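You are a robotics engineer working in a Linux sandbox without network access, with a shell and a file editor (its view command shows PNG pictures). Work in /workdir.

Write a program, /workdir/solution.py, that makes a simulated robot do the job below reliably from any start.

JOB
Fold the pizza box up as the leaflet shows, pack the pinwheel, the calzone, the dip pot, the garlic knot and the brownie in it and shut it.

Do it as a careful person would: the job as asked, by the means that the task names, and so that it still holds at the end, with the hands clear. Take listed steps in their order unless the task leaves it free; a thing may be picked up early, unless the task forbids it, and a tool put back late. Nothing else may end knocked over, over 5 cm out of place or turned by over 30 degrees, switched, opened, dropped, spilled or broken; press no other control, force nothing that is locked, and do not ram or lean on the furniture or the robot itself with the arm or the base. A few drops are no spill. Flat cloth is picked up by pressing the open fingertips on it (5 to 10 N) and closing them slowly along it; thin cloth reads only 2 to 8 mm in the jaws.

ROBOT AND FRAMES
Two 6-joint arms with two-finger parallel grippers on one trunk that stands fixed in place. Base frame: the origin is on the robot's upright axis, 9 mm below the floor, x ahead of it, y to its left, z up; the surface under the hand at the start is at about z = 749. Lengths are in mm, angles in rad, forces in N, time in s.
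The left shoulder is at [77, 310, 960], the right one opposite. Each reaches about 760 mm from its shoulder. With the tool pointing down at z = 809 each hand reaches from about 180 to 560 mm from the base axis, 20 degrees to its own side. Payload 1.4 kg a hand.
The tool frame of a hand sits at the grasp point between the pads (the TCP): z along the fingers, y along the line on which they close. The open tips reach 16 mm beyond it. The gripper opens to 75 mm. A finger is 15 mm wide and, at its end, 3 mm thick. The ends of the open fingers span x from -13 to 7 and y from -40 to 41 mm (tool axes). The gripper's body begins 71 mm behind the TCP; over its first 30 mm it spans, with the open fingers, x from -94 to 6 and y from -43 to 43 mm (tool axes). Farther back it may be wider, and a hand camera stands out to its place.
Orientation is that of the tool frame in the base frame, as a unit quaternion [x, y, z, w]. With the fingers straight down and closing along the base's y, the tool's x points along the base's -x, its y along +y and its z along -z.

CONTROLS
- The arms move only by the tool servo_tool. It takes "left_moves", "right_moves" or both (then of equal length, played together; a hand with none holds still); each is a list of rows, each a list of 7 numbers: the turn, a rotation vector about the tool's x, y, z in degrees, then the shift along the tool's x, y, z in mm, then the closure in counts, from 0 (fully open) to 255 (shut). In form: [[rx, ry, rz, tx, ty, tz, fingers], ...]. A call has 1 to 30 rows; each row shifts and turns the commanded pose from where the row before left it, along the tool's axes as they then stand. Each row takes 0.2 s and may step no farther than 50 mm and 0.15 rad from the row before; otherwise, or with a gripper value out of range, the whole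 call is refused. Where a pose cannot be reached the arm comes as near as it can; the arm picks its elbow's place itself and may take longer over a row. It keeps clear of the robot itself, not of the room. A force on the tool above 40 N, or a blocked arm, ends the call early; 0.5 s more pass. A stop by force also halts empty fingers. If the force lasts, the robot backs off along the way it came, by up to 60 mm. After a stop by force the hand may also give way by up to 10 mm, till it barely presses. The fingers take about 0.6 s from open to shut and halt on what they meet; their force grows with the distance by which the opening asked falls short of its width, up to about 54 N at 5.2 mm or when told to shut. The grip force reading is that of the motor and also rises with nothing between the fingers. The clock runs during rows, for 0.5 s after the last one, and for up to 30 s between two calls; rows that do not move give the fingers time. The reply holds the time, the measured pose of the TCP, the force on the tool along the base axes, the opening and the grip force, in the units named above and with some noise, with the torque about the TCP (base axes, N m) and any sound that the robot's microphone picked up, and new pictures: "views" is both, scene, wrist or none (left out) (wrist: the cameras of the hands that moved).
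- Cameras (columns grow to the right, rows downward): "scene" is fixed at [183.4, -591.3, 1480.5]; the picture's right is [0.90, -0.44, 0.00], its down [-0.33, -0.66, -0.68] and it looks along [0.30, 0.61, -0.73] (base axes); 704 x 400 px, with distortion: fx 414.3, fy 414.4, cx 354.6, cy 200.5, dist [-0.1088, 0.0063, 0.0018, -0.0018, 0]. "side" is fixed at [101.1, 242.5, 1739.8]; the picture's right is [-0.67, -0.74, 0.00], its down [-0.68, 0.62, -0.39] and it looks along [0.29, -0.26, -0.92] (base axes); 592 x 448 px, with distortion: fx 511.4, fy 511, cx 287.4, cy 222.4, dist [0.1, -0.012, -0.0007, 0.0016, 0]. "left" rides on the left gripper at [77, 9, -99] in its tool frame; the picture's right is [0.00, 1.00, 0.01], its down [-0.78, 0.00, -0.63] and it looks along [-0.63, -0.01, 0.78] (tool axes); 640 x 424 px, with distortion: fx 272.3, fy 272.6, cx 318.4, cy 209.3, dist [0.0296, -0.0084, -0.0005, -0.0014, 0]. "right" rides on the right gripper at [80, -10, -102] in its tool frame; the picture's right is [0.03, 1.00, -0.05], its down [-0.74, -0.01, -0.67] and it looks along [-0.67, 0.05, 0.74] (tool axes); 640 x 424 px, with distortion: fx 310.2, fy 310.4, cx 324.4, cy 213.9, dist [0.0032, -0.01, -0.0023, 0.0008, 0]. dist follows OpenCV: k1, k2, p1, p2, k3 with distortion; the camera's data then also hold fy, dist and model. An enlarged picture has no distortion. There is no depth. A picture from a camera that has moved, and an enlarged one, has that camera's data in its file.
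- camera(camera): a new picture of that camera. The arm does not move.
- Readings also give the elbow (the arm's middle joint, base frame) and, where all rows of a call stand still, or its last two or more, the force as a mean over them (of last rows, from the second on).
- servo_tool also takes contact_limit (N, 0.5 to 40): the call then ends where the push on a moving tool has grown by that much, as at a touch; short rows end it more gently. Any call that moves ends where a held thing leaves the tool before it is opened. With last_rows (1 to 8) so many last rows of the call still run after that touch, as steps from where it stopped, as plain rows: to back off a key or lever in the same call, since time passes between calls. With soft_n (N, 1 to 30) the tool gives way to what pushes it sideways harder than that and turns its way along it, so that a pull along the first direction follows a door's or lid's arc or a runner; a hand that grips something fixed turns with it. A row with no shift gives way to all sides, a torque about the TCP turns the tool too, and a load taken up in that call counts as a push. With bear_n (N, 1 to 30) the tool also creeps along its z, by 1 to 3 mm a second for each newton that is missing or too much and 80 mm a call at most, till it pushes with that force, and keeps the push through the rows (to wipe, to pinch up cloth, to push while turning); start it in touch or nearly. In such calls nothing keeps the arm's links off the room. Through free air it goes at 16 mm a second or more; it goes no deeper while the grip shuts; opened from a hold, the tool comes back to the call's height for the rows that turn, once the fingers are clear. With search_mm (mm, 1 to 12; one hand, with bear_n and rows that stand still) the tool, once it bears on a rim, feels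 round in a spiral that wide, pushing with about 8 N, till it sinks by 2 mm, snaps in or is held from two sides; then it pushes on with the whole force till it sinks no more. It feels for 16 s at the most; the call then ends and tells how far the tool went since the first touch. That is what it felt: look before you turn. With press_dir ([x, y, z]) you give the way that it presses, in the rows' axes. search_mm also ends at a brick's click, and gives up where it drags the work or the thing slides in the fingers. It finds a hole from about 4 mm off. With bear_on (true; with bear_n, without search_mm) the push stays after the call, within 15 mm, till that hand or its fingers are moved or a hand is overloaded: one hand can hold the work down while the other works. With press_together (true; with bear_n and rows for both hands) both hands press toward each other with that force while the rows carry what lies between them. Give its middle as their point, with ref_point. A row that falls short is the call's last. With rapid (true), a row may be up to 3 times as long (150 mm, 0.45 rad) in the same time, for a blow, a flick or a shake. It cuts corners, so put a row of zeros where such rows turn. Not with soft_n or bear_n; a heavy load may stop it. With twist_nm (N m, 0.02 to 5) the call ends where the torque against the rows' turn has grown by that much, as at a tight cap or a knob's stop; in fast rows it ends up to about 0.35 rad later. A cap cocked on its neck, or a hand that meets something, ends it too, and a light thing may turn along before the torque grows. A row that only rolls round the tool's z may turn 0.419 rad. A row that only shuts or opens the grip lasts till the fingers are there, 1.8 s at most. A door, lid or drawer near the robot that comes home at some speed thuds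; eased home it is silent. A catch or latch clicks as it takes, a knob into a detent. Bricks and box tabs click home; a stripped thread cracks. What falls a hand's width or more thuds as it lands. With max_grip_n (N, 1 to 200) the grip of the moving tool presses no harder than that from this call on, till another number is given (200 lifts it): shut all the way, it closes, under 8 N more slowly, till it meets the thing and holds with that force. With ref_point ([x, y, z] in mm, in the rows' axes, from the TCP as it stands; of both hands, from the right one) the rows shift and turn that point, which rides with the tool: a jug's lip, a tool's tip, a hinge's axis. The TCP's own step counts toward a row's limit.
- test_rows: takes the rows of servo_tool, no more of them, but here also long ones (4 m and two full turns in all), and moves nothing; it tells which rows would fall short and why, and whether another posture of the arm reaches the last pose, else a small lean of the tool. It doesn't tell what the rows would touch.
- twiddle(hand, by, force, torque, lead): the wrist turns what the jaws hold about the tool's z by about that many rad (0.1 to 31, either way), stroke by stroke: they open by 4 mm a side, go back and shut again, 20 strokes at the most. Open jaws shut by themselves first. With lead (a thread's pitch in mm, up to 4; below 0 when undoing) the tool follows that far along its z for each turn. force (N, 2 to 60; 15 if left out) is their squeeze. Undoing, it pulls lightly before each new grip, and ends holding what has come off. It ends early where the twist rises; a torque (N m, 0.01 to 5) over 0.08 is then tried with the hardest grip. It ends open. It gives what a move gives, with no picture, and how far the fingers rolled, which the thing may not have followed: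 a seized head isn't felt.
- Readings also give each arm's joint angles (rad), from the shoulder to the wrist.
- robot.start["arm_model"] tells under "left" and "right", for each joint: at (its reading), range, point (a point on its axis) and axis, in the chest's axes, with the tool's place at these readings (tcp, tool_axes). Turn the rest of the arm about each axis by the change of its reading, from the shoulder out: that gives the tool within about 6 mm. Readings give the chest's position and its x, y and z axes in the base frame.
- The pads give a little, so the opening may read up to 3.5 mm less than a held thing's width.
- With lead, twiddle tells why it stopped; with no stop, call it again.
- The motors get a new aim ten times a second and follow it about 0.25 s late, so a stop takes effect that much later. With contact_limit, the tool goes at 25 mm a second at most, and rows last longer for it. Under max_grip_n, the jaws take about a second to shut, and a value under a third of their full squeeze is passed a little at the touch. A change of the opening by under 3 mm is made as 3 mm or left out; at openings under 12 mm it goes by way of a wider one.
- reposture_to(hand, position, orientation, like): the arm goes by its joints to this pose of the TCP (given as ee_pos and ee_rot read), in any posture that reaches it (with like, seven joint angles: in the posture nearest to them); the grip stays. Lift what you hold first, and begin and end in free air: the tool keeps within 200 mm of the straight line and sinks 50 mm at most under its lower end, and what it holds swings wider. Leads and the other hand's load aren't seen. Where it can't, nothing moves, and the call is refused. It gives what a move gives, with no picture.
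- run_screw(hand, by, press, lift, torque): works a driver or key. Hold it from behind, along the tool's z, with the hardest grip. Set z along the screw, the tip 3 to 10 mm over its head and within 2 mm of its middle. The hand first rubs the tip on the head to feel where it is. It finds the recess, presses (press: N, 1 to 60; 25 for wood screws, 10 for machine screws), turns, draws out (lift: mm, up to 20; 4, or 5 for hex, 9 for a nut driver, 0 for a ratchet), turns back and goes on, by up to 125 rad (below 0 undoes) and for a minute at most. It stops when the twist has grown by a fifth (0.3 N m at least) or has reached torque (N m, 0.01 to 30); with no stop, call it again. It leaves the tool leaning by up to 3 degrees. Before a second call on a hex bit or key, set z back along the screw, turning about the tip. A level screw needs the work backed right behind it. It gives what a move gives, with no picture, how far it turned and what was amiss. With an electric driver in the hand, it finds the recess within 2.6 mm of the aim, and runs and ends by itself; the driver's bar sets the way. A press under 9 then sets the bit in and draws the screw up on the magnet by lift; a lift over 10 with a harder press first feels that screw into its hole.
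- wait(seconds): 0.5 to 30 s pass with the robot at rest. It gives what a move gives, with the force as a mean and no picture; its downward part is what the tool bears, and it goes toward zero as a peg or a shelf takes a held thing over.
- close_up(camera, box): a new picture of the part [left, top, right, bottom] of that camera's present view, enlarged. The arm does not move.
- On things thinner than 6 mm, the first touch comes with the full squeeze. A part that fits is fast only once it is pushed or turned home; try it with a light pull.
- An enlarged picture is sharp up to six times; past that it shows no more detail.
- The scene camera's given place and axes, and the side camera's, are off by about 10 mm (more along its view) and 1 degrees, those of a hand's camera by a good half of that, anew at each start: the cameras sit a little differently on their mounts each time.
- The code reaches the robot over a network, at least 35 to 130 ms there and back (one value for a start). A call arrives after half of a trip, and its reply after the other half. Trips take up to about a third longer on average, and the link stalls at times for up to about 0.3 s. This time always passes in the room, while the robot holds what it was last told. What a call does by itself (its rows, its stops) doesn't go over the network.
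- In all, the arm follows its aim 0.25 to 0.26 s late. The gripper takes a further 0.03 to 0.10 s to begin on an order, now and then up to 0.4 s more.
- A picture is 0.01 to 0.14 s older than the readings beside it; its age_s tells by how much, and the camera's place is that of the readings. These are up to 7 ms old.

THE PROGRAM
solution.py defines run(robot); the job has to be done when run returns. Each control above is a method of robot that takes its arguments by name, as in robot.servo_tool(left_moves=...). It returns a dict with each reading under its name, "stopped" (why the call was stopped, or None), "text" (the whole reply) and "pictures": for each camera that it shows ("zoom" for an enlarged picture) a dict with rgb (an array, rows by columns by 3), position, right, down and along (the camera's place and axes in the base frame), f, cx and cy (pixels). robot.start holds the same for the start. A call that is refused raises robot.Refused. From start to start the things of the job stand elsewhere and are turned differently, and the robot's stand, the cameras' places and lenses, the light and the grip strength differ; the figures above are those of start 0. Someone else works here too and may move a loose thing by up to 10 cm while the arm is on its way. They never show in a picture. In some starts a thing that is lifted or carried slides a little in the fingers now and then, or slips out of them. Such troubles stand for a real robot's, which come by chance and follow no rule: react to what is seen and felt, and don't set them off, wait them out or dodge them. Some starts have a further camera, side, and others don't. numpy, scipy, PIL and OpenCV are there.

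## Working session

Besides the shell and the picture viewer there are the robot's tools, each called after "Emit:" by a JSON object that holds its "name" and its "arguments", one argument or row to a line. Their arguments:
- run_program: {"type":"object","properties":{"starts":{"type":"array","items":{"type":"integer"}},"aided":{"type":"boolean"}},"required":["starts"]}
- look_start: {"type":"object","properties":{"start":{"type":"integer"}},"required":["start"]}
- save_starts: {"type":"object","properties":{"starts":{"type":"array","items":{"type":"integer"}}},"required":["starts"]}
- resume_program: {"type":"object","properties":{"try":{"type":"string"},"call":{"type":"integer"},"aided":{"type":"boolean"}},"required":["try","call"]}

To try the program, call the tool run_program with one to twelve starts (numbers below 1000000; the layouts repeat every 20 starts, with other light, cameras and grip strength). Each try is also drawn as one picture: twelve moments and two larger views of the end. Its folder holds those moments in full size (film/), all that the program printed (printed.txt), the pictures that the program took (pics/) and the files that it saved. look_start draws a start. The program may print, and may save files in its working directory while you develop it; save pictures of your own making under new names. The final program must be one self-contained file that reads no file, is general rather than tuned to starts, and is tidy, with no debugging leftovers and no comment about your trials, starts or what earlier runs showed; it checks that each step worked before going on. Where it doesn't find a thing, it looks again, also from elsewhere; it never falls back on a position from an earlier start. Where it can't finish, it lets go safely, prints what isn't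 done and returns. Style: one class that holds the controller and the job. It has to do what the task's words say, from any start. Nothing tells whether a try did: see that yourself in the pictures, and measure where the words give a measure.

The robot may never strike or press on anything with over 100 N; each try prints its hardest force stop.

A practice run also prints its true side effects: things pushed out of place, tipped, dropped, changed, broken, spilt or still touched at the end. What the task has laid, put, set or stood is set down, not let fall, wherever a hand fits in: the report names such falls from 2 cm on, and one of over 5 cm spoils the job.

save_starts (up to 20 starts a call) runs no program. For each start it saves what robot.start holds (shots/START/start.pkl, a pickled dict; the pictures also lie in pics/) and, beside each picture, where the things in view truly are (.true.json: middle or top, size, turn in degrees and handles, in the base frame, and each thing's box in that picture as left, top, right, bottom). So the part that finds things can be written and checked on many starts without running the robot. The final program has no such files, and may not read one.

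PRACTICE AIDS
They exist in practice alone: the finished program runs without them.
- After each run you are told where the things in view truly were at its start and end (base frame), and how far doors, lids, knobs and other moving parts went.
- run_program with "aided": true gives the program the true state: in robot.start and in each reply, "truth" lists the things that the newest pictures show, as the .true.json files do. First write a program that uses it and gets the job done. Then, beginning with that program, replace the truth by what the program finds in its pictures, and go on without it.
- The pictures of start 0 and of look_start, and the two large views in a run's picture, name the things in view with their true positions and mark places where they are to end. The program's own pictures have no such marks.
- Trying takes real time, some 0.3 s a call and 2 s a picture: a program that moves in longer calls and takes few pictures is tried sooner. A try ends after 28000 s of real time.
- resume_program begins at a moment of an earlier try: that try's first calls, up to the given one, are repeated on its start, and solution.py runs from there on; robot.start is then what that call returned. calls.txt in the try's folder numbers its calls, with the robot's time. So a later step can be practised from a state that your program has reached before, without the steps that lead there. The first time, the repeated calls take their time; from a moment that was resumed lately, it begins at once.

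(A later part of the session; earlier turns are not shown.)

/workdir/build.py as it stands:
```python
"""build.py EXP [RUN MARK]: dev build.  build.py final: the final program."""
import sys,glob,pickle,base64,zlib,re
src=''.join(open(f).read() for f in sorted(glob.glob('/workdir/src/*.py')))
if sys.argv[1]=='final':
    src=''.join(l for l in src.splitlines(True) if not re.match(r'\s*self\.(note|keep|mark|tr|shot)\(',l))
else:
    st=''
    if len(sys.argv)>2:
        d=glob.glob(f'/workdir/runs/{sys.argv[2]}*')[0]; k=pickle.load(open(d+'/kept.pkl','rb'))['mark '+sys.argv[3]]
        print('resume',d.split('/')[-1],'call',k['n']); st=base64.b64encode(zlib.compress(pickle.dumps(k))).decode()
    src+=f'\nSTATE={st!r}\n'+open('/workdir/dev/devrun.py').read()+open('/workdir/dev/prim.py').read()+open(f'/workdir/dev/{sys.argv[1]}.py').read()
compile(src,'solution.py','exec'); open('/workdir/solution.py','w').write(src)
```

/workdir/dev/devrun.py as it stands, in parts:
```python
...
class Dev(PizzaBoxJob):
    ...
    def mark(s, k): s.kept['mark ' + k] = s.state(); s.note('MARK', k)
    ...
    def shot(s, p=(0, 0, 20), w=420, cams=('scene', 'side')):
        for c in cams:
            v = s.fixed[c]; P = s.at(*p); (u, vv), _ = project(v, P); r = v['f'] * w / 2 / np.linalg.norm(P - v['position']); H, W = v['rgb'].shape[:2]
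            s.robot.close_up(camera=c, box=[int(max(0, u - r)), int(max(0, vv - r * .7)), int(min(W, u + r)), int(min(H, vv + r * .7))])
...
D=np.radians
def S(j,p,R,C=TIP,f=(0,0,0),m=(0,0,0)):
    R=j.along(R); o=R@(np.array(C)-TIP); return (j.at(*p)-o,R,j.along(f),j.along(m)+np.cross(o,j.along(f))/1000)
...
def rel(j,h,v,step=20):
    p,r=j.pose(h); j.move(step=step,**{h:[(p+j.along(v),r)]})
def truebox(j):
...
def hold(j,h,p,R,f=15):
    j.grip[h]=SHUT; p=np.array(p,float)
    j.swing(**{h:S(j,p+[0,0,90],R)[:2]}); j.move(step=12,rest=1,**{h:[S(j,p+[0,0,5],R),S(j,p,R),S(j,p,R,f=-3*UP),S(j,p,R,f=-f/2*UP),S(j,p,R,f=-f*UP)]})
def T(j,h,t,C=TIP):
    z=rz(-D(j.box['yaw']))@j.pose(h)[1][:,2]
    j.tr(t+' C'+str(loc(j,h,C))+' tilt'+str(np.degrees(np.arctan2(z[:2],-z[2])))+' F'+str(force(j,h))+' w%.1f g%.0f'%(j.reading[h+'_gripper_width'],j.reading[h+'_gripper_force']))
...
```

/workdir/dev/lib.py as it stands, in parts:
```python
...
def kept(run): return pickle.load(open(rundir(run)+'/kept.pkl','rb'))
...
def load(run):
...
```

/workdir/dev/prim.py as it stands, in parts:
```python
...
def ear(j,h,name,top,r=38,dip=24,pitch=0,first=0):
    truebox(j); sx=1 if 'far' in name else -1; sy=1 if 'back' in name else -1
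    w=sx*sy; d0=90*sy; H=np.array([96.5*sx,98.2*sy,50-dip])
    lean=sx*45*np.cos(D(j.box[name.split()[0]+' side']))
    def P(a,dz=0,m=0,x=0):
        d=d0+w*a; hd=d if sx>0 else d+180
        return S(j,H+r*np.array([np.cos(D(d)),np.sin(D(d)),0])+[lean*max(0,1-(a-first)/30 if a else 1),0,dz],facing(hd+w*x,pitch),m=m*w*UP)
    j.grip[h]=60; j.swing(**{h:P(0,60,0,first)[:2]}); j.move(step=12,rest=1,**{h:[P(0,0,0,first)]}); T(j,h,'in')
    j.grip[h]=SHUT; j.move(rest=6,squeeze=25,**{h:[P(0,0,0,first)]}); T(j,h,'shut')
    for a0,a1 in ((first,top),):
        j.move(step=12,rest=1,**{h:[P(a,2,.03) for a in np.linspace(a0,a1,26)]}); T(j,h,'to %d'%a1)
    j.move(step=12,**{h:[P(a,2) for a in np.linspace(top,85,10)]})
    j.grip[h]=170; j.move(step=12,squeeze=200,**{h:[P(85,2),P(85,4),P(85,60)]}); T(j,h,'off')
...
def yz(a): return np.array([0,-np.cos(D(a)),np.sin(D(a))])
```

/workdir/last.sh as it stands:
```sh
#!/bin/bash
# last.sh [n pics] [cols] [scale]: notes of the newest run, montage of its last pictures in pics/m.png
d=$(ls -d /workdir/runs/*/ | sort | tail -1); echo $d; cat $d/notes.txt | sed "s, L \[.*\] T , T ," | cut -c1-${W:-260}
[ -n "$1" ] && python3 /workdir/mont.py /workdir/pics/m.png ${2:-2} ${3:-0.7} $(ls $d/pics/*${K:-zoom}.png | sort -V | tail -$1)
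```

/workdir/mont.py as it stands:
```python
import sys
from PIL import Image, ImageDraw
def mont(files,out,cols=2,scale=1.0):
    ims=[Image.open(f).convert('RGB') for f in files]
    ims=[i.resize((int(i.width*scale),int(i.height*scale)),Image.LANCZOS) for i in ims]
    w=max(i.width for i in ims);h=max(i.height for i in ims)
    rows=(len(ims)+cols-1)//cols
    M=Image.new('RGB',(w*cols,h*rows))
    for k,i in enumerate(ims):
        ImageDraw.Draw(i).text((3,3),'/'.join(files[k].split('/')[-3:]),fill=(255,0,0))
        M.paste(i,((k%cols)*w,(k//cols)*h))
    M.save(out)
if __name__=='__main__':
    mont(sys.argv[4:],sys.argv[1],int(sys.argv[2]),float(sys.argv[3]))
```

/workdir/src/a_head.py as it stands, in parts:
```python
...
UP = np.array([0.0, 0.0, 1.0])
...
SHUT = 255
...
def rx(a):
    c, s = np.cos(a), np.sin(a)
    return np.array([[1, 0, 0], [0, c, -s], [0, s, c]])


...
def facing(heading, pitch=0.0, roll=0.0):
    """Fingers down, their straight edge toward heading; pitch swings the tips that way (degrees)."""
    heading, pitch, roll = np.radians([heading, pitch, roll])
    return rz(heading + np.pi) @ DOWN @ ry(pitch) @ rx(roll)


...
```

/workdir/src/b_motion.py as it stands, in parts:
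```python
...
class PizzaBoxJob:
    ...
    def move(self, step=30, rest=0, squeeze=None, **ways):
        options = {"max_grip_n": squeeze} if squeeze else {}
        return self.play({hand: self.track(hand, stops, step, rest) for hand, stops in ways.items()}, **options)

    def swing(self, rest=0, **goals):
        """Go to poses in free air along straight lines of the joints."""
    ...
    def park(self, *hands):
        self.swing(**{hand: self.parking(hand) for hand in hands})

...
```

Emit:
{"name": "resume_program", "arguments": {
  "try": "024_start7",
  "call": 332,
  "aided": true
}}

```text
start 7: the program ran to its end; ended at 500 s after 48 calls; force stops 0; side effects: pizza box is still touched; pizza box inner is still touched; picture: runs/025_start7/film.png
truly, at the start (base frame, mm): pizza box middle [386.0, -83.0, 740.0], turned 7.0 degrees; pinwheel middle [600.0, 184.0, 751.0], turned -176.0 degrees; pizza box inside top [386.0, -82.0, 741.0], turned 7.0 degrees; calzone middle [612.0, 118.0, 755.0], turned 172.0 degrees; dip pot middle [587.0, -102.0, 753.0], turned -140.0 degrees; garlic knot middle [599.0, -34.0, 755.0], turned -100.0 degrees; brownie middle [594.0, 47.0, 754.0], turned 64.0 degrees; pizza box left side middle [265.0, -99.0, 740.0], turned to 0.0 degrees (shut 90.0, open 0.0); pizza box left front ear middle [281.0, -225.0, 740.0], turned to -0.0 degrees (shut 90.0, open 0.0); pizza box lid middle [355.0, 164.0, 740.0], turned to 0.0 degrees (shut 90.0, open 0.0); pizza box left lid wing middle [243.0, 153.0, 740.0], turned to 0.0 degrees (shut 90.0, open 0.0); pizza box front wall middle [402.0, -210.0, 740.0], turned to -0.0 degrees (shut 90.0, open 0.0); pizza box back wall middle [370.0, 43.0, 740.0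], turned to -0.0 degrees (shut 90.0, open 0.0); pizza box wall top middle [406.0, -238.0, 740.0], turned to -0.0 degrees (shut 90.0, open 0.0); pizza box left back ear middle [249.0, 27.0, 740.0], turned to 0.0 degrees (shut 90.0, open 0.0); pizza box inner wall middle [409.0, -267.0, 740.0], turned to 0.0 degrees (shut 90.0, open 0.0)
truly, at the end (base frame, mm): pizza box middle [389.0, -82.0, 740.0], turned 20.0 degrees; pinwheel middle [600.0, 184.0, 751.0], turned -176.0 degrees; pizza box inside top [389.0, -80.0, 741.0], turned 20.0 degrees; calzone middle [612.0, 118.0, 755.0], turned 172.0 degrees; dip pot middle [587.0, -102.0, 753.0], turned -140.0 degrees; garlic knot middle [599.0, -34.0, 755.0], turned -100.0 degrees; brownie middle [594.0, 47.0, 754.0], turned 64.0 degrees; pizza box wall top middle [423.0, -173.0, 793.0], turned to 51.8 degrees (shut 90.0, open 0.0); pizza box inner wall middle [414.0, -147.0, 799.0], turned to 26.2 degrees (shut 90.0, open 0.0); pizza box front wall middle [425.0, -176.0, 765.0], turned to 91.9 degrees (shut 90.0, open 0.0); pizza box left side middle [296.0, -117.0, 765.0], turned to 81.8 degrees (shut 90.0, open 0.0); pizza box left front ear middle [354.0, -193.0, 769.0], turned to 102.3 degrees (shut 90.0, open 0.0); pizza box left back ear middle [287.0, -13.0, 769.0], turned to 87.0 degrees (shut 90.0, open 0.0); pizza box right front ear middle [493.0, -131.0, 771.0], turned to 124.0 degrees (shut 90.0, open 0.0); pizza box back wall middle [345.0, 37.0, 740.0], turned to 0.0 degrees (shut 90.0, open 0.0); pizza box right side middle [487.0, -46.0, 764.0], turned to 73.4 degrees (shut 90.0, open 0.0)
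truly, parts that move: pizza box left side turns from 90 (shut) to 0 (open) degrees: 0 at the start, 0 to 90.1 on the way, 81.8 at the end; pizza box left front ear turns from 90 (shut) to 0 (open) degrees: -0 at the start, -0 to 106.8 on the way, 102.3 at the end; pizza box lid turns from 90 (shut) to 0 (open) degrees: 0 at the start, 0 to 0 on the way, 0 at the end; pizza box left lid wing turns from 90 (shut) to 0 (open) degrees: 0 at the start, 0 to 0 on the way, 0 at the end; pizza box front wall turns from 90 (shut) to 0 (open) degrees: -0 at the start, -0 to 92.5 on the way, 91.9 at the end; pizza box back wall turns from 90 (shut) to 0 (open) degrees: -0 at the start, -0.3 to -0 on the way, 0 at the end; pizza box wall top turns from 90 (shut) to 0 (open) degrees: -0 at the start, -0 to 53.2 on the way, 51.8 at the end; pizza box left back ear turns from 90 (shut) to 0 (open) degrees: 0 at the start, 0 to 87 on the way, 87 at the end
```

```bash
cd /workdir && ./last.sh 4 2 0.9
```

```text
/workdir/runs/025_start7/
[340 462s] grip C[-100.2   28.7   27.8] tilt[  0.2 -20.2] F[-0.2 -0.3  1.7] w2.1 g50 hh147 T 391 -85 740 yaw 20   ns=90.1 nfe=85.6 ffe=73.2 nbe=87.0 fbe=73.8
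[342 464s] lift C[-100.1   30.5   49.5] tilt[  0.1 -19.7] F[-0.5  1.9  7.3] w2.1 g50 hh139 T 389 -83 751 yaw 20 tilt 6  ns=84.4 nfe=85.6 ffe=73.2 nbe=87.0 fbe=73.8 bw=-0.2
[345 465s] under C[  -1.8 -199.9    2.7] tilt[-0.4 35.2] F[ 1.5  1.6 -1.4] w74.7 g0 hh134 T 389 -83 751 yaw 20 tilt 6  ns=84.5 nfe=85.6 ffe=73.2 nbe=87.0 fbe=73.8 front=0.2 bw=-0.3
[348 467s] arc 15 C[  -1.1 -196.    20.1] tilt[ 0.4 34.6] F[-0.8  1.9  1.2] w75.0 g1 hh137 T 389 -82 740 yaw 20   ns=90.0 nfe=85.6 ffe=73.2 nbe=87.0 fbe=73.8 front=9.4 wt=4.8 iw=4.0
[350 469s] arc 45 C[  -1.1 -172.6   64.7] tilt[ 0.3 34.4] F[-0.7  3.1  2. ] w75.0 g1 hh107 T 389 -82 740 yaw 20   ns=90.0 nfe=85.6 ffe=73.2 nbe=87.0 fbe=73.8 front=33.3 wt=8.4 iw=7.3
[352 472s] arc 88 C[  -2.  -105.8   94.4] tilt[ 0.1 35.2] F[0.8 2.7 0. ] w74.7 g0 hh58 T 389 -82 740 yaw 20   ns=89.9 fs=66.4 nfe=89.0 ffe=84.6 nbe=87.0 fbe=73.8? front=79.0 wt=8.0 iw=7.1
[354 475s] off C[   4.4 -219.7   57.8] tilt[ 0.9 35. ] F[-1.9 -0.4 -0.4] w74.7 g0 hh149 T 389 -82 740 yaw 20   ns=90.0 fs=66.4? nfe=87.3 ffe=81.2 nbe=87.0 fbe=73.8 front=37.1 wt=1.4 iw=1.4
[360 486s] left gaps far back ear 17, near back ear 22, far side 49,
[360 486s] MARK hold
[362 488s] ready C[  -3.8 -191.1   61.1] tilt[-0.3 11.8] F[ 0.5 -1.   0.7] w74.7 g0 hh191 T 389 -82 740 yaw 20   ns=81.8 fs=66.4 nfe=87.3 ffe=81.2? nbe=87.0 fbe=73.8 front=32.9 wt=0.8 iw=0.9
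[364 490s] arc 60 C[  -2.3 -168.5   83.1] tilt[0.3 8.7] F[ 0.7  2.8 -0.9] w74.4 g0 hh161 T 389 -82 740 yaw 20   ns=81.8 fs=66.4 nfe=87.3 ffe=81.2? nbe=87.0 fbe=73.8 front=49.7 wt=1.6 iw=1.2
[366 491s] arc 75 C[  -2.6 -139.2   99.7] tilt[0.2 9.7] F[ 0.5  3.7 -3.4] w74.4 g0 hh132 T 389 -82 740 yaw 20   ns=81.8 fs=66.4 nfe=87.3 ffe=81.2 nbe=87.0 fbe=73.8? front=65.1 wt=4.8 iw=4.2
[368 493s] arc 90 C[  -2.5 -100.2  106.5] tilt[ 0.2 11.8] F[ 1.   1.7 -4.4] w74.7 g0 hh95 T 389 -82 740 yaw 20   ns=81.7 fs=66.4 nfe=88.4 ffe=86.9 nbe=87.0 fbe=73.8? front=84.1 wt=7.9 iw=7.0
[370 494s] roll 110 C[ -2.8 -77.2 101.7] tilt[-0.3 13.2] F[ -0.4   1.9 -10.8] w74.7 g0 hh75 T 389 -82 740 yaw 20   ns=81.5 fs=66.4 nfe=101.9 ffe=97.0 nbe=87.0 fbe=73.8? front=91.9 wt=13.0 iw=11.8
[372 496s] roll 130 C[ -2.6 -63.6  92.8] tilt[-0.5 13.4] F[ -0.4   0.9 -11.1] w74.7 g0 hh62 T 389 -82 740 yaw 20   ns=81.4 fs=66.4 nfe=106.8 ffe=103.4 nbe=87.0 fbe=73.8? front=92.5 wt=27.0 iw=14.2
[374 497s] roll 150 C[ -3.  -51.9  80.9] tilt[-0.7 13.3] F[ -0.4  -0.2 -11.3] w75.0 g1 hh53 T 389 -82 740 yaw 20   ns=81.1 fs=67.4 nfe=105.9 ffe=112.1 nbe=87.0 fbe=73.8? front=92.5 wt=43.5 iw=14.2
[376 498s] roll 170 C[ -2.9 -48.8  69.9] tilt[-0.6 13.1] F[ -0.4  -0.7 -13.2] w75.0 g1 hh54 T 389 -82 740 yaw 20   ns=81.4 fs=70.8 nfe=102.2 ffe=119.9 nbe=87.0 fbe=73.8? front=91.9 wt=53.1 iw=17.7
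[378 500s] roll 190 C[ -2.8 -48.1  63.7] tilt[-0.2 13.4] F[ -0.1  -2.2 -15.5] w75.0 g2 hh57 T 389 -82 740 yaw 20   ns=81.7 fs=73.2 nfe=102.2 ffe=123.8 nbe=87.0 fbe=73.8? front=91.9 wt=51.8 iw=25.9
[380 500s] MARK roll
```

View /workdir/pics/m.png

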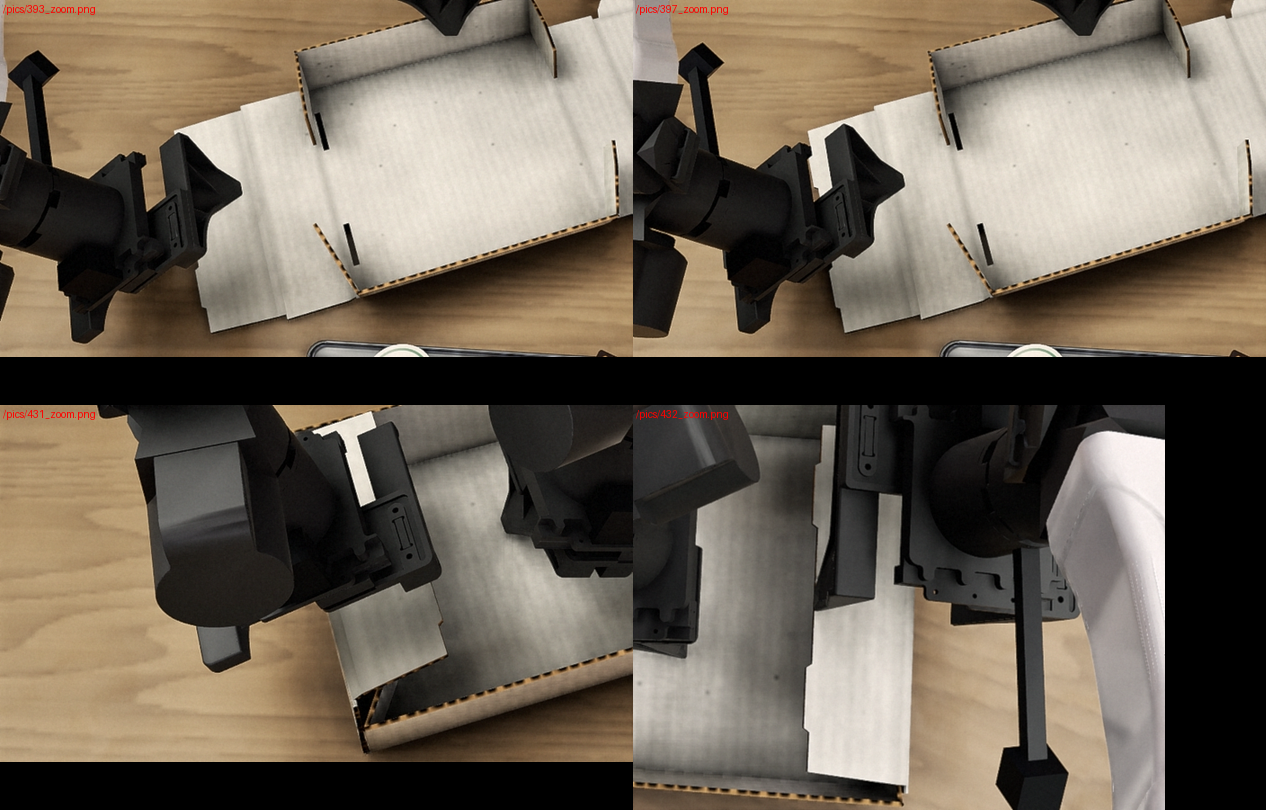

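```bash
cd /workdir; sed -n '/^def experiment/,$p' runs/022_start7/solution.py; cat runs/022_start7/notes.txt | cut -c1-200 | head -40; ls runs; python3 -c "
import pickle,glob
for d in sorted(glob.glob('runs/*')):
    try: print(d,[(k,v['n']) for k,v in pickle.load(open(d+'/kept.pkl','rb')).items() if k.startswith('mark')])
    except Exception as e: pass"
```

```text
def experiment(j):
    rel(j,'left',(0,0,30)); truebox(j); hold(j,'left',(-50,0,3),rx(D(-42))@facing(180),20)
    truebox(j); HL=(*j.pose('left'),-20*UP)
    push(j,'right',ry(D(0))@facing(270,-20),(7,-37.5,16),(96.5,-35,0),(1,0,0),j.box['far side'],136,holder=HL); j.mark('sides')
    ear(j,'right','far front ear',165); j.mark('front ears')
    rel(j,'left',(0,20,90)); j.park('left'); truebox(j); hold(j,'right',(-20,-55,3),rx(D(25))@facing(180),15)
    ear(j,'left','near back ear',170,first=30); ear(j,'left','far back ear',170); j.shot(); j.mark('ears')
[255 348s] push C[132.9 -39.4  13.4] e[2.9 4.4 6.4] F[-2.2  0.2 -0.4] w75.0 hh19 T 389 -82 740 yaw 6   ns=81.5 fs=45.0 nfe=85.7 nbe=-10.5
[257 349s] push C[123.5 -39.5  21.6] e[4.8 4.5 5.5] F[-1.7  0.5  2. ] w75.0 hh20 T 389 -82 740 yaw 6   ns=81.5 fs=58.3 nfe=85.7 nbe=-10.5
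[259 351s] push C[120.7 -37.4  32.2] e[-1.2  2.4  0.6] F[-2.4  0.7  3.2] w75.0 hh26 T 389 -82 740 yaw 6   ns=81.5 fs=64.7 nfe=85.7 nbe=-10.5
[261 352s] push C[112.5 -36.8  37.5] e[-2.9  1.8 -0.9] F[-3.6  0.9  3. ] w75.0 hh26 T 389 -82 740 yaw 6   ns=81.5 fs=72.9 nfe=85.7 nbe=-10.5
[263 354s] push C[101.2 -36.6  39.7] e[-1.9  1.6 -1.5] F[-4.1  1.2  2.1] w75.0 hh25 T 389 -82 740 yaw 6   ns=81.5 fs=85.4 nfe=85.7 nbe=-10.5
[265 355s] push C[ 94.1 -36.5  39.6] e[-2.7  1.5 -1.6] F[-4.9  1.4  1. ] w75.0 hh26 T 389 -82 740 yaw 6   ns=81.5 fs=92.9 nfe=85.7 nbe=-10.5
[267 356s] push C[ 87.9 -36.4  38.8] e[-3.9  1.4 -2.6] F[-4.8  1.7 -0.2] w75.0 hh25 T 389 -82 740 yaw 6   ns=81.5 fs=101.7 nfe=85.7 nbe=-10.5
[269 358s] push C[ 80.6 -36.   35.6] e[-3.5  1.  -2.8] F[-4.5  1.9 -1.5] w75.0 hh25 T 389 -82 740 yaw 6   ns=81.5 fs=113.3 nfe=85.7 nbe=-10.5
[271 359s] push C[ 70.9 -35.4  27.2] e[0.1 0.4 1. ] F[-4.1  1.9 -1.9] w75.0 hh21 T 389 -82 740 yaw 6   ns=81.5 fs=132.8 nfe=85.7 nbe=-10.5
[273 360s] push C[ 74.1 -34.9  31.2] e[-3.  -0.1 -3.1] F[-4.   2.  -2.6] w75.0 hh22 T 389 -82 740 yaw 6   ns=81.5 fs=126.6 nfe=85.7 nbe=-10.5
[277 364s] off C[ 93.4 -23.7  79.9] tilt[ 2.3 20.1] F[-1.7 -1.3  4.9] w75.0 g0 hh9 T 389 -82 740 yaw 6   ns=81.5 fs=68.6 nfe=85.7 nbe=-10.5
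[277 364s] MARK sides
[281 367s] in C[ 110.  -133.5   32.8] tilt[ 3.3 -0.1] F[-0.2 -1.3 -6.5] w46.2 g0 hh82 T 389 -82 740 yaw 6   ns=81.5 fs=46.7 nfe=85.7 ffe=-4.3 nbe=-10.5
[283 370s] shut C[ 124.9 -132.8   39.2] tilt[5.9 0.2] F[-2.8 -0.2 -4.8] w0.3 g3 hh96 T 389 -82 740 yaw 6   ns=81.5 fs=52.2 nfe=85.7 ffe=-3.4 nbe=-10.5
[285 370s] !! stopped in row 6 (right hand): the held thing left the tool; the commanded pose is now the measured one [stopped in row 6 (right hand): the held thing left the tool; the commanded pose i
[285 372s] to 165 C[  88.2 -132.3   29.3] tilt[0.5 0.4] F[-0.1  0.  -0.7] w0.0 g0 hh86 T 389 -82 740 yaw 6   ns=81.5 fs=53.0 nfe=85.7 ffe=-1.1 nbe=-10.5
[291 384s] off C[  63.8 -104.5   88.6] tilt[0.8 0.4] F[-0.3 -0.3  4.9] w24.9 g0 hh115 T 389 -82 740 yaw 6   ns=81.5 fs=53.0 nfe=85.7 ffe=-1.1 nbe=-10.5
[291 384s] MARK front ears
[303 405s] in C[-72.4  95.1  84.2] tilt[  2.  -20.6] F[  0.3 -19.1 -51.6] w45.6 g0 hh143 T 389 -82 740 yaw 6   ns=81.5 fs=53.0 nfe=85.7 ffe=-1.1 nbe=-10.5
[305 408s] shut C[-69.2  94.5  85.2] tilt[  2.4 -20.4] F[ -0.4 -18.1 -51.3] w0.0 g0 hh158 T 389 -82 740 yaw 6   ns=81.5 fs=53.0 nfe=85.7 ffe=-1.1 nbe=-10.5
[309 416s] to 170 C[-70.9  24.  113.4] tilt[  0.9 -21.4] F[ -1.4   2.7 -14.5] w0.0 g0 hh67 T 389 -82 740 yaw 6   ns=81.5 fs=53.0 nfe=85.7 ffe=-1.1 nbe=-10.5
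[313 426s] off C[-37.   82.  153.6] tilt[  2.8 -20.7] F[ -4.7  -6.2 -34.4] w24.9 g0 hh139 T 389 -82 740 yaw 6   ns=81.5 fs=53.0 nfe=85.7 ffe=-1.1 nbe=-10.5
[317 434s] in C[121.1  85.2  92. ] tilt[  1.6 -20.3] F[ -0.2   5.9 -15.7] w45.9 g0 hh113 T 389 -82 740 yaw 6   ns=81.5 fs=53.0 nfe=85.7 ffe=-1.1 nbe=-10.5?
[319 437s] shut C[122.   83.8  95.2] tilt[  2.  -20.2] F[  0.4   5.5 -17.2] w0.0 g3 hh113 T 389 -82 740 yaw 6   ns=81.5 fs=53.0 nfe=85.7 ffe=-1.1 nbe=-10.5?
[323 446s] to 170 C[112.2  19.7 117.1] tilt[  2.3 -19.9] F[  4.3  -6.9 -30. ] w0.0 g4 hh74 T 389 -82 740 yaw 6   ns=81.5 fs=53.0 nfe=85.7 ffe=-1.1 nbe=-10.5?
[327 456s] off C[ 78.5  77.4 153.3] tilt[  2.1 -20.2] F[ -4.8   0.5 -24.3] w24.9 g0 hh135 T 389 -82 740 yaw 6   ns=81.5 fs=53.0 nfe=85.7 ffe=-1.1 nbe=-10.5?
[329 456s] MARK ears
002_start0
004_start7
005_start7
006_start7
007_start7
008_start4
009_start4
010_start4
011_start4
012_start4
013_start4
014_start4
015_start7
016_start7
017_start7
018_start7
019_start7
020_start7
021_start7
022_start7
023_start7
024_start7
025_start7
runs/007_start7 [('mark cal', 57)]
runs/008_start4 [('mark cal', 57), ('mark up', 74)]
runs/009_start4 [('mark up', 76)]
runs/010_start4 [('mark press', 62), ('mark up', 77)]
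runs/011_start4 [('mark up', 72)]
runs/012_start4 []
runs/013_start4 []
runs/014_start4 []
runs/015_start7 [('mark hold', 62), ('mark lifted', 74)]
runs/016_start7 [('mark lifted', 93)]
runs/017_start7 [('mark lifted', 124), ('mark twisted', 173)]
runs/018_start7 [('mark ready', 105), ('mark near', 133)]
runs/019_start7 [('mark near', 164), ('mark pinched', 176), ('mark sides', 216)]
runs/020_start7 [('mark pinched', 177), ('mark sides', 213), ('mark front ears', 243)]
runs/021_start7 [('mark sides', 277), ('mark front ears', 292)]
runs/022_start7 [('mark sides', 277), ('mark front ears', 291), ('mark ears', 329)]
runs/023_start7 [('mark front ears', 290), ('mark ears', 324)]
runs/024_start7 [('mark hold', 332), ('mark lift', 340), ('mark roll', 360), ('mark off', 364)]
runs/025_start7 [('mark hold', 360), ('mark roll', 380)]
```

```bash
cd /workdir && cat > dev/x3.py <<'EOF'
def experiment(j):
    h='right'; R=facing(270,-20); C=(7,-37.5,16); H=np.array([96.5,-35,1.5]); xz=lambda a:np.array([np.cos(D(a)),0,np.sin(D(a))])
    P=lambda a,f:S(j,H+38*xz(a)-1.5*xz(a+90),R,C,f*xz(a+90))
    j.move(step=20,right=[S(j,(135,-35,75),R,C),P(55,0)])
    for top,f,t in ((132,5,10),(132,5,30),(132,5,60),(150,7,0),(160,9,0),(170,11,0)):
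        j.move(step=8,rest=1,right=[P(a,f*(a-60)/(top-60)) for a in np.linspace(60,top,8)]); T(j,h,'top %d'%top,C)
        while t>0: j.reading=j.robot.wait(seconds=min(t,30)); t-=30
        if top==170: j.shot((50,0,20),400)
        j.move(step=12,rest=1,right=[P(a,0) for a in np.linspace(top,55,6)]); T(j,h,'off',C)
    j.reading=j.robot.wait(seconds=30); j.move(step=12,rest=1,right=[P(55,0)]); T(j,h,'later',C)
EOF
python3 build.py x3 022 sides
```

```text
resume 022_start7 call 277
```

Emit:
{"name": "resume_program", "arguments": {
  "try": "022_start7",
  "call": 277,
  "aided": true
}}

```text
start 7: the program ran to its end; ended at 537 s after 35 calls; force stops 0; side effects: pizza box is still touched; picture: runs/026_start7/film.png
truly, at the start (base frame, mm): pizza box middle [386.0, -83.0, 740.0], turned 7.0 degrees; pinwheel middle [600.0, 184.0, 751.0], turned -176.0 degrees; pizza box inside top [386.0, -82.0, 741.0], turned 7.0 degrees; calzone middle [612.0, 118.0, 755.0], turned 172.0 degrees; dip pot middle [587.0, -102.0, 753.0], turned -140.0 degrees; garlic knot middle [599.0, -34.0, 755.0], turned -100.0 degrees; brownie middle [594.0, 47.0, 754.0], turned 64.0 degrees; pizza box left side middle [265.0, -99.0, 740.0], turned to 0.0 degrees (shut 90.0, open 0.0); pizza box left front ear middle [281.0, -225.0, 740.0], turned to -0.0 degrees (shut 90.0, open 0.0); pizza box lid middle [355.0, 164.0, 740.0], turned to 0.0 degrees (shut 90.0, open 0.0); pizza box left lid wing middle [243.0, 153.0, 740.0], turned to 0.0 degrees (shut 90.0, open 0.0); pizza box front wall middle [402.0, -210.0, 740.0], turned to -0.0 degrees (shut 90.0, open 0.0); pizza box back wall middle [370.0, 43.0, 740.0], turned to -0.0 degrees (shut 90.0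, open 0.0); pizza box wall top middle [406.0, -238.0, 740.0], turned to -0.0 degrees (shut 90.0, open 0.0); pizza box left back ear middle [249.0, 27.0, 740.0], turned to 0.0 degrees (shut 90.0, open 0.0); pizza box inner wall middle [409.0, -267.0, 740.0], turned to 0.0 degrees (shut 90.0, open 0.0)
truly, at the end (base frame, mm): pizza box middle [389.0, -83.0, 740.0], turned 6.0 degrees; pinwheel middle [600.0, 184.0, 751.0], turned -176.0 degrees; pizza box inside top [389.0, -81.0, 741.0], turned 6.0 degrees; calzone middle [612.0, 118.0, 755.0], turned 172.0 degrees; dip pot middle [587.0, -102.0, 753.0], turned -140.0 degrees; garlic knot middle [599.0, -34.0, 755.0], turned -100.0 degrees; brownie middle [594.0, 47.0, 754.0], turned 64.0 degrees; pizza box right side middle [488.0, -73.0, 765.0], turned to 83.3 degrees (shut 90.0, open 0.0); pizza box left side middle [289.0, -93.0, 765.0], turned to 81.4 degrees (shut 90.0, open 0.0); pizza box right front ear middle [503.0, -199.0, 765.0], turned to -4.5 degrees (shut 90.0, open 0.0); pizza box left front ear middle [328.0, -190.0, 769.0], turned to 85.7 degrees (shut 90.0, open 0.0); pizza box back wall middle [376.0, 44.0, 740.0], turned to 0.0 degrees (shut 90.0, open 0.0); pizza box left back ear middle [272.0, 32.0, 764.0], turned to -10.4 degrees (shut 90.0, open 0.0); pizza box front wall middle [402.0, -209.0, 740.0], turned to 0.0 degrees (shut 90.0, open 0.0); pizza box wall top middle [405.0, -238.0, 740.0], turned to -0.0 degrees (shut 90.0, open 0.0); pizza box right back ear middle [478.0, 53.0, 765.0], turned to -4.5 degrees (shut 90.0, open 0.0)
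truly, parts that move: pizza box left side turns from 90 (shut) to 0 (open) degrees: 0 at the start, 0 to 81.5 on the way, 81.4 at the end; pizza box left front ear turns from 90 (shut) to 0 (open) degrees: -0 at the start, -0 to 85.7 on the way, 85.7 at the end; pizza box lid turns from 90 (shut) to 0 (open) degrees: 0 at the start, 0 to 0 on the way, 0 at the end; pizza box left lid wing turns from 90 (shut) to 0 (open) degrees: 0 at the start, 0 to 0 on the way, 0 at the end; pizza box front wall turns from 90 (shut) to 0 (open) degrees: -0 at the start, -0 to 0.1 on the way, 0 at the end; pizza box back wall turns from 90 (shut) to 0 (open) degrees: -0 at the start, -0 to -0 on the way, 0 at the end; pizza box wall top turns from 90 (shut) to 0 (open) degrees: -0 at the start, -0 to -0 on the way, -0 at the end; pizza box left back ear turns from 90 (shut) to 0 (open) degrees: 0 at the start, -10.5 to 0 on the way, -10.4 at the end
```

```bash
cd /workdir && ./last.sh 2 2 0.9
```

```text
/workdir/runs/026_start7/
[281 368s] top 132 C[ 72.9 -36.5  26.3] tilt[ 0.1 20.3] F[-4.9 -0.5 -0.8] w75.0 g0 hh21 T 389 -82 740 yaw 6   ns=81.5 fs=131.4 nfe=85.7 nbe=-10.5
[284 381s] off C[121.5 -32.8  31.7] tilt[ 0.4 19.4] F[-0.6 -0.5  0.5] w75.0 g0 hh20 T 389 -82 740 yaw 6   ns=81.5 fs=78.8 nfe=85.7 nbe=-10.5
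[286 383s] top 132 C[ 72.6 -37.3  24.6] tilt[ 0.2 20.4] F[-5.2 -0.3  0.2] w75.0 g0 hh20 T 389 -82 740 yaw 6   ns=81.5 fs=134.1 nfe=85.7 nbe=-10.5
[289 416s] off C[121.8 -33.9  31.9] tilt[ 0.5 19.5] F[-0.7 -0.3  0.4] w75.0 g0 hh21 T 389 -82 740 yaw 6   ns=81.5 fs=79.8 nfe=85.7 nbe=-10.5
[291 419s] top 132 C[ 72.3 -38.   24.6] tilt[ 0.2 20.2] F[-5.1 -0.2  0.1] w75.0 g0 hh19 T 389 -83 740 yaw 6   ns=81.5 fs=134.2 nfe=85.7 ffe=-0.2 nbe=-10.5
[295 483s] off C[121.2 -34.   32.7] tilt[ 0.7 19.5] F[-0.8 -0.4  0.6] w75.0 g0 hh21 T 389 -83 740 yaw 6   ns=81.5 fs=79.8 nfe=85.7 ffe=-0.2 nbe=-10.5 fbe=-0.2
[297 486s] top 150 C[ 71.3 -36.7  23.9] tilt[ 1.8 20.3] F[-5.4  0.  -4. ] w75.0 g0 hh17 T 389 -83 740 yaw 6   ns=81.5 fs=135.6 nfe=85.7 ffe=-2.2 nbe=-10.5 fbe=-0.2?
[299 490s] off C[120.6 -31.2  31.5] tilt[ 0.2 20.1] F[-0.8 -0.5  1. ] w75.0 g0 hh20 T 389 -83 740 yaw 6   ns=81.5 fs=80.2 nfe=85.7 ffe=-1.2 nbe=-10.5 fbe=-1.2
[301 494s] top 160 C[ 67.3 -38.8  20.5] tilt[ 1.3 19.8] F[ -3.8   1.5 -16.1] w75.0 g0 hh17 T 389 -83 740 yaw 6   ns=81.4 fs=140.2 nfe=85.7 ffe=-10.5 nbe=-10.5 fbe=-1.2?
[303 497s] off C[119.6 -30.   31.7] tilt[ 0.1 20.1] F[-0.6 -0.7  1. ] w75.0 g0 hh19 T 389 -83 740 yaw 6   ns=81.4 fs=81.8 nfe=85.7 ffe=-0.6 nbe=-10.5 fbe=-0.6
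[305 501s] top 170 C[ 65.7 -39.2  16.8] tilt[ 2.  19.7] F[ -2.9   1.6 -19. ] w75.0 g0 hh16 T 389 -83 740 yaw 6   ns=81.4 fs=142.4 nfe=85.7 ffe=-15.9 nbe=-10.5 fbe=-0.6?
[309 505s] off C[120.  -30.5  32.2] tilt[ 0.4 20.1] F[-0.8 -0.7  1.4] w75.0 g0 hh19 T 389 -83 740 yaw 6   ns=81.4 fs=83.3 nfe=85.7 ffe=-4.5 nbe=-10.5 fbe=-4.5
[312 537s] later C[118.5 -31.3  31.8] tilt[-0. 20.] F[-0.9 -1.3  3.3] w75.0 g0 hh20 T 389 -83 740 yaw 6   ns=81.4 fs=83.3 nfe=85.7 ffe=-4.5 nbe=-10.4 fbe=-4.5
```

```bash
cd /workdir; python3 - <<'EOF'
s=open('dev/prim.py').read()
s=s.replace("j.move(step=12,rest=1,**{h:[P(a,2,.03)","j.move(step=12,rest=20,**{h:[P(a,2,.03)")
s+='''
def frontup(j):
    h='right'; R=rx(D(35))@facing(180); C=(1.5,-37.5,15); j.grip[h]=0
    RL=facing(90,-20); G=np.array([-97,30,28.]); j.grip['left']=60
    j.swing(left=S(j,G+70*UP,RL)[:2],right=S(j,(0,-225,90),R,C)[:2]); j.move(step=12,rest=1,left=[S(j,G,RL)],right=[S(j,(0,-225,1),R,C)])
    j.grip['left']=SHUT; j.move(rest=3,left=[S(j,G,RL)])
    j.move(step=8,rest=1,left=[S(j,G+25*UP,RL)])
    H=np.array([0,-101.5,1.5]); L=106.3
    j.move(step=8,rest=1,right=[S(j,(0,-195,1),R,C)])
    j.move(step=8,rest=1,right=[S(j,H+(L-14)*yz(15),R,C)],left=[S(j,G,RL),S(j,G,RL,f=-15*UP)]); truebox(j)
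    j.move(step=10,right=[S(j,H+(L-14)*yz(a),R,C,1.5*yz(a+90)) for a in (30,45,60,75,88)]); T(j,h,'arc',C)
    j.move(step=15,right=[S(j,H+(L-14)*yz(a),R,C) for a in (75,60,45)]+[S(j,(0,-220,70),R,C),S(j,(0,-270,70),R,C)]); T(j,h,'off',C)
'''
open('dev/prim.py','w').write(s)
EOF
cat > dev/x3.py <<'EOF'
def experiment(j):
    h='right'; R=facing(270,-20); C=(7,-37.5,16); H=np.array([96.5,-35,1.5]); xz=lambda a:np.array([np.cos(D(a)),0,np.sin(D(a))])
    P=lambda a,f:S(j,H+38*xz(a)-1.5*xz(a+90),R,C,f*xz(a+90))
    j.move(step=20,right=[S(j,(135,-35,75),R,C),P(55,0)])
    j.move(step=8,rest=30,right=[P(a,5*(a-60)/72) for a in np.linspace(60,132,8)]+[P(140,12),P(147,20),P(150,23)]); T(j,h,'top',C)
    j.move(step=12,rest=1,right=[P(a,0) for a in np.linspace(147,65,6)]); rel(j,h,(0,0,50)); T(j,h,'off',C)
    ear(j,'right','far front ear',153,46,22); j.mark('front ears')
    rel(j,'left',(0,20,90)); j.park('left'); truebox(j); hold(j,'right',(-20,-55,3),rx(D(25))@facing(180),15)
    ear(j,'left','near back ear',155,first=30); ear(j,'left','far back ear',155,46,22); j.mark('ears')
    rel(j,'right',(0,-20,100)); truebox(j); frontup(j); truebox(j); j.mark('front')
    H=np.array([0,-101.5,1.5]); L=106.3
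    C=(1.5,39,16); R=rx(D(10))@facing(180)
    j.move(step=20,right=[S(j,(0,-195,62),R,C)])
    j.move(step=10,right=[S(j,H+L*yz(a)-UP*18-[0,4,0],R,C,1.5*yz(a+90)) for a in (60,75,90)]); T(j,h,'arc',C)
    H2=np.array([0,-101.5,52.6])
    for a in (120,150,180,200,220):
        j.move(step=8,right=[S(j,H2+39*yz(a)-3*yz(a+90),R,C,3.5*yz(a+90))]); T(j,h,'roll %d'%a,C)
    j.shot((0,-100,30),300); j.mark('roll')
EOF
python3 build.py x3 022 sides
```

```text
resume 022_start7 call 277
```

Emit:
{"name": "resume_program", "arguments": {
  "try": "022_start7",
  "call": 277,
  "aided": true
}}

```text
start 7: the program ran to its end; ended at 503 s after 94 calls; force stops 0; side effects: pizza box inner is still touched; pizza box left side is still touched; picture: runs/027_start7/film.png
truly, at the start (base frame, mm): pizza box middle [386.0, -83.0, 740.0], turned 7.0 degrees; pinwheel middle [600.0, 184.0, 751.0], turned -176.0 degrees; pizza box inside top [386.0, -82.0, 741.0], turned 7.0 degrees; calzone middle [612.0, 118.0, 755.0], turned 172.0 degrees; dip pot middle [587.0, -102.0, 753.0], turned -140.0 degrees; garlic knot middle [599.0, -34.0, 755.0], turned -100.0 degrees; brownie middle [594.0, 47.0, 754.0], turned 64.0 degrees; pizza box left side middle [265.0, -99.0, 740.0], turned to 0.0 degrees (shut 90.0, open 0.0); pizza box left front ear middle [281.0, -225.0, 740.0], turned to -0.0 degrees (shut 90.0, open 0.0); pizza box lid middle [355.0, 164.0, 740.0], turned to 0.0 degrees (shut 90.0, open 0.0); pizza box left lid wing middle [243.0, 153.0, 740.0], turned to 0.0 degrees (shut 90.0, open 0.0); pizza box front wall middle [402.0, -210.0, 740.0], turned to -0.0 degrees (shut 90.0, open 0.0); pizza box back wall middle [370.0, 43.0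, 740.0], turned to -0.0 degrees (shut 90.0, open 0.0); pizza box wall top middle [406.0, -238.0, 740.0], turned to -0.0 degrees (shut 90.0, open 0.0); pizza box left back ear middle [249.0, 27.0, 740.0], turned to 0.0 degrees (shut 90.0, open 0.0); pizza box inner wall middle [409.0, -267.0, 740.0], turned to 0.0 degrees (shut 90.0, open 0.0)
truly, at the end (base frame, mm): pizza box middle [383.0, -73.0, 740.0], turned 8.0 degrees; pinwheel middle [600.0, 184.0, 751.0], turned -176.0 degrees; pizza box inside top [383.0, -71.0, 741.0], turned 8.0 degrees; calzone middle [612.0, 118.0, 755.0], turned 172.0 degrees; dip pot middle [587.0, -102.0, 753.0], turned -140.0 degrees; garlic knot middle [599.0, -34.0, 755.0], turned -100.0 degrees; brownie middle [594.0, 47.0, 754.0], turned 64.0 degrees; pizza box wall top middle [396.0, -169.0, 790.0], turned to 99.0 degrees (shut 90.0, open 0.0); pizza box front wall middle [396.0, -173.0, 765.0], turned to 90.5 degrees (shut 90.0, open 0.0); pizza box inner wall middle [393.0, -146.0, 775.0], turned to 26.3 degrees (shut 90.0, open 0.0); pizza box left side middle [287.0, -85.0, 765.0], turned to 90.0 degrees (shut 90.0, open 0.0); pizza box left front ear middle [329.0, -179.0, 765.0], turned to 90.1 degrees (shut 90.0, open 0.0); pizza box left back ear middle [303.0, 17.0, 765.0], turned to 86.7 degrees (shut 90.0, open 0.0); pizza box right front ear middle [522.0, -166.0, 763.0], turned to -64.6 degrees (shut 90.0, open 0.0); pizza box back wall middle [366.0, 54.0, 740.0], turned to 0.0 degrees (shut 90.0, open 0.0); pizza box right side middle [481.0, -60.0, 765.0], turned to 84.7 degrees (shut 90.0, open 0.0)
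truly, parts that move: pizza box left side turns from 90 (shut) to 0 (open) degrees: 0 at the start, 0 to 90 on the way, 90 at the end; pizza box left front ear turns from 90 (shut) to 0 (open) degrees: -0 at the start, -0 to 90.7 on the way, 90.1 at the end; pizza box lid turns from 90 (shut) to 0 (open) degrees: 0 at the start, 0 to 0 on the way, 0 at the end; pizza box left lid wing turns from 90 (shut) to 0 (open) degrees: 0 at the start, 0 to 0 on the way, 0 at the end; pizza box front wall turns from 90 (shut) to 0 (open) degrees: -0 at the start, -0 to 90.6 on the way, 90.5 at the end; pizza box back wall turns from 90 (shut) to 0 (open) degrees: -0 at the start, -0.1 to -0 on the way, 0 at the end; pizza box wall top turns from 90 (shut) to 0 (open) degrees: -0 at the start, -0 to 99.1 on the way, 99 at the end; pizza box left back ear turns from 90 (shut) to 0 (open) degrees: 0 at the start, -10.5 to 154.5 on the way, 86.7 at the end
```

```bash
cd /workdir && ./last.sh 2 2 0.9
```

```text
/workdir/runs/027_start7/
[283 375s] top C[ 54.7 -36.9   9.3] tilt[-1.5 19.6] F[-15.4  -1.8 -11.1] w75.0 g0 hh12 T 389 -83 740 yaw 6   ns=81.5 fs=158.6 nfe=85.7 ffe=-70.2 nbe=-10.5 fbe=-70.2
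[287 380s] off C[118.8 -32.3  88.8] tilt[ 1.6 20.1] F[-1.7 -1.3  5.9] w75.0 g0 hh14 T 389 -83 740 yaw 6   ns=81.5 fs=91.3 nfe=85.7 ffe=-34.6 nbe=-10.5 fbe=-34.6
[291 384s] in C[  96.4 -144.9   38.3] tilt[ 0.5 -0.7] F[ 1.7 -0.9 -8.4] w57.0 g0 hh90 T 389 -83 740 yaw 6   ns=81.5 fs=81.8 nfe=85.7 ffe=-34.8 nbe=-10.5 fbe=-34.6?
[293 386s] shut C[  90.5 -143.7   23.8] tilt[-0.6  0.1] F[ 0.4 -0.4 -4.8] w8.1 g0 hh93 T 389 -83 740 yaw 6   ns=81.5 fs=81.9 nfe=85.7 ffe=-34.8 nbe=-10.5 fbe=-34.6?
[297 397s] to 153 C[ 78.6 -55.3  32.8] tilt[0.6 0.2] F[-0.4 -0.3 -0.9] w0.0 g0 hh11 T 389 -83 740 yaw 6   ns=81.5 fs=81.9 nfe=85.7 ffe=-34.8 nbe=-10.5 fbe=-34.6?
[301 403s] off C[  53.7 -101.3   88.1] tilt[0.7 0.2] F[-0.2 -0.7  6.8] w24.9 g0 hh111 T 389 -83 740 yaw 6   ns=81.5 fs=81.9 nfe=85.7 ffe=-34.7 nbe=-10.5 fbe=-34.6?
[301 403s] MARK front ears
[313 422s] in C[-104.6  138.8   26.4] tilt[-0.2 -0. ] F[ 0.3 -1.5 -8.2] w57.6 g0 hh147 T 386 -77 740 yaw 5   ns=81.4 fs=81.9 nfe=85.7 ffe=-34.7? nbe=-10.5 fbe=-34.6?
[315 425s] shut C[-90.8 140.6  28.2] tilt[1.9 1. ] F[-2.2 -2.2 -4.6] w7.8 g10 hh142 T 386 -77 740 yaw 5   ns=83.3 fs=81.9 nfe=85.7 ffe=-34.7? nbe=13.8 fbe=-34.6?
[319 436s] to 155 C[-80.9  58.5  28.2] tilt[ 0.3 -0.9] F[-0.4  0.8 -1. ] w2.4 g26 hh25 T 384 -76 740 yaw 7   ns=88.6 fs=81.9 nfe=85.7 ffe=-34.3 nbe=154.5 fbe=-34.6?
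[323 442s] off C[-57.7 100.4  84.2] tilt[ 0.3 -0.1] F[-0.   0.1  6.9] w25.5 g0 hh107 T 384 -76 740 yaw 7   ns=81.8 fs=81.9 nfe=85.7 ffe=-34.3 nbe=86.7 fbe=-34.6?
[327 448s] in C[101.5 144.   41.5] tilt[-0.1  0.3] F[  1.5  -0.  -10.5] w57.3 g0 hh108 T 384 -76 740 yaw 7   ns=81.8 fs=81.7 nfe=85.7 ffe=-34.3? nbe=86.7? fbe=-35.2
[329 450s] shut C[103.7 144.6  26.9] tilt[0.4 0.4] F[ 0.1  0.5 -5.2] w12.6 g0 hh109 T 384 -76 740 yaw 7   ns=81.8 fs=82.4 nfe=85.7 ffe=-34.3? nbe=86.7? fbe=-7.0
[333 461s] to 155 C[74.7 58.3 28.1] tilt[-0.3 -0. ] F[ 0.5 -1.   0.5] w2.7 g27 hh48 T 384 -76 740 yaw 7   ns=81.8 fs=89.4 nfe=85.7 ffe=-34.3 nbe=86.7? fbe=150.4
[337 468s] off C[ 51.2 101.6  85.8] tilt[ 0.  -0.2] F[0.2 0.5 6.5] w25.5 g0 hh131 T 384 -76 740 yaw 7   ns=81.8 fs=89.7 nfe=85.7 ffe=-34.3? nbe=86.7 fbe=85.4
[337 468s] MARK ears
[353 488s] arc C[   1.  -107.5   94.4] tilt[ 1.2 34.7] F[0.1 3.1 0.3] w75.0 g0 hh55 T 383 -73 740 yaw 7   ns=89.9 fs=89.5 nfe=89.0 ffe=-49.1 nbe=86.7 fbe=85.4? front=79.8 wt=9.0 iw=7.9
[355 492s] off C[   4.7 -270.4   69.1] tilt[ 0.9 35. ] F[-1.7 -0.5 -0.3] w75.0 g0 hh190 T 383 -73 740 yaw 7   ns=90.0 fs=89.5? nfe=87.3 ffe=-35.0 nbe=86.7 fbe=85.4 front=37.8 wt=1.4 iw=1.4
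[355 492s] MARK front
[359 496s] arc C[  -3.3 -107.1   89.8] tilt[-0.6 10. ] F[0.4 2.5 0.7] w74.7 g0 hh91 T 383 -73 740 yaw 8   ns=90.0 fs=89.5? nfe=89.2 ffe=-48.1 nbe=86.7 fbe=85.4 front=82.4 wt=6.9 iw=5.9
[361 498s] roll 120 C[ -3.3 -87.9  87.3] tilt[-0.6 10. ] F[ 0.6  4.  -5.6] w74.7 g0 hh79 T 383 -73 740 yaw 8   ns=90.0 fs=89.5? nfe=89.8 ffe=-64.8 nbe=86.7 fbe=85.4 front=90.3 wt=13.1 iw=10.6
[363 499s] roll 150 C[ -3.8 -73.9  72.8] tilt[-0.7  9.7] F[ -0.3   3.1 -11.1] w75.0 g0 hh69 T 383 -73 740 yaw 8   ns=90.0 fs=84.7 nfe=90.7 ffe=-64.7 nbe=86.7 fbe=85.4? front=90.6 wt=42.3 iw=13.1
[365 500s] roll 180 C[ -3.7 -66.7  54.3] tilt[-1.  10.2] F[ -0.4   2.5 -11.5] w75.0 g0 hh66 T 383 -73 740 yaw 8   ns=90.0 fs=84.7 nfe=90.7 ffe=-64.7 nbe=86.7 fbe=85.4? front=90.5 wt=78.0 iw=11.3
[367 502s] roll 200 C[ -3.9 -69.   42.3] tilt[-0.7  9.6] F[ -0.3   0.5 -12.4] w75.0 g0 hh69 T 383 -73 740 yaw 8   ns=90.0 fs=84.7 nfe=90.0 ffe=-64.6 nbe=86.7 fbe=85.4? front=90.5 wt=98.2 iw=12.2
[369 503s] roll 220 C[ -3.6 -71.6  36. ] tilt[-0.7  9.8] F[  0.3  -0.4 -11.5] w75.0 g0 hh72 T 383 -73 740 yaw 8   ns=90.0 fs=84.7 nfe=90.1 ffe=-64.6 nbe=86.7 fbe=85.4? front=90.5 wt=99.1 iw=25.2
[371 503s] MARK roll
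```

```bash
cd /workdir && cat > dev/x3.py <<'EOF'
def experiment(j):
    h='right'; C=(1.5,39,16); R=rx(D(10))@facing(180)
    H2=np.array([0,-94.6,52.6])
    for a in (225,240,255):
        R=rx(D((255-a)/3))@facing(180)
        j.move(step=8,right=[S(j,H2+34*yz(a)-3*yz(a+90),R,C,4*yz(a+90))]); T(j,h,'roll %d'%a,C)
    j.mark('down')
    for w in (60,45,30,20,13):
        j.grip[h]=int(255*(1-w/75)); j.move(step=8,rest=1,right=[S(j,(0,-98,18),R)]); T(j,h,'w %d'%w)
    j.grip[h]=SHUT; j.move(step=8,rest=8,squeeze=20,right=[S(j,(0,-98,18),R)]); T(j,h,'shut')
    j.grip[h]=100; j.move(step=12,squeeze=200,right=[S(j,(0,-98,18),R)]*3+[S(j,(0,-98,100),R)]); T(j,h,'off')
    j.shot((0,-100,30),300); j.mark('lock')
EOF
python3 build.py x3 027 roll
```

```text
resume 027_start7 call 371
```

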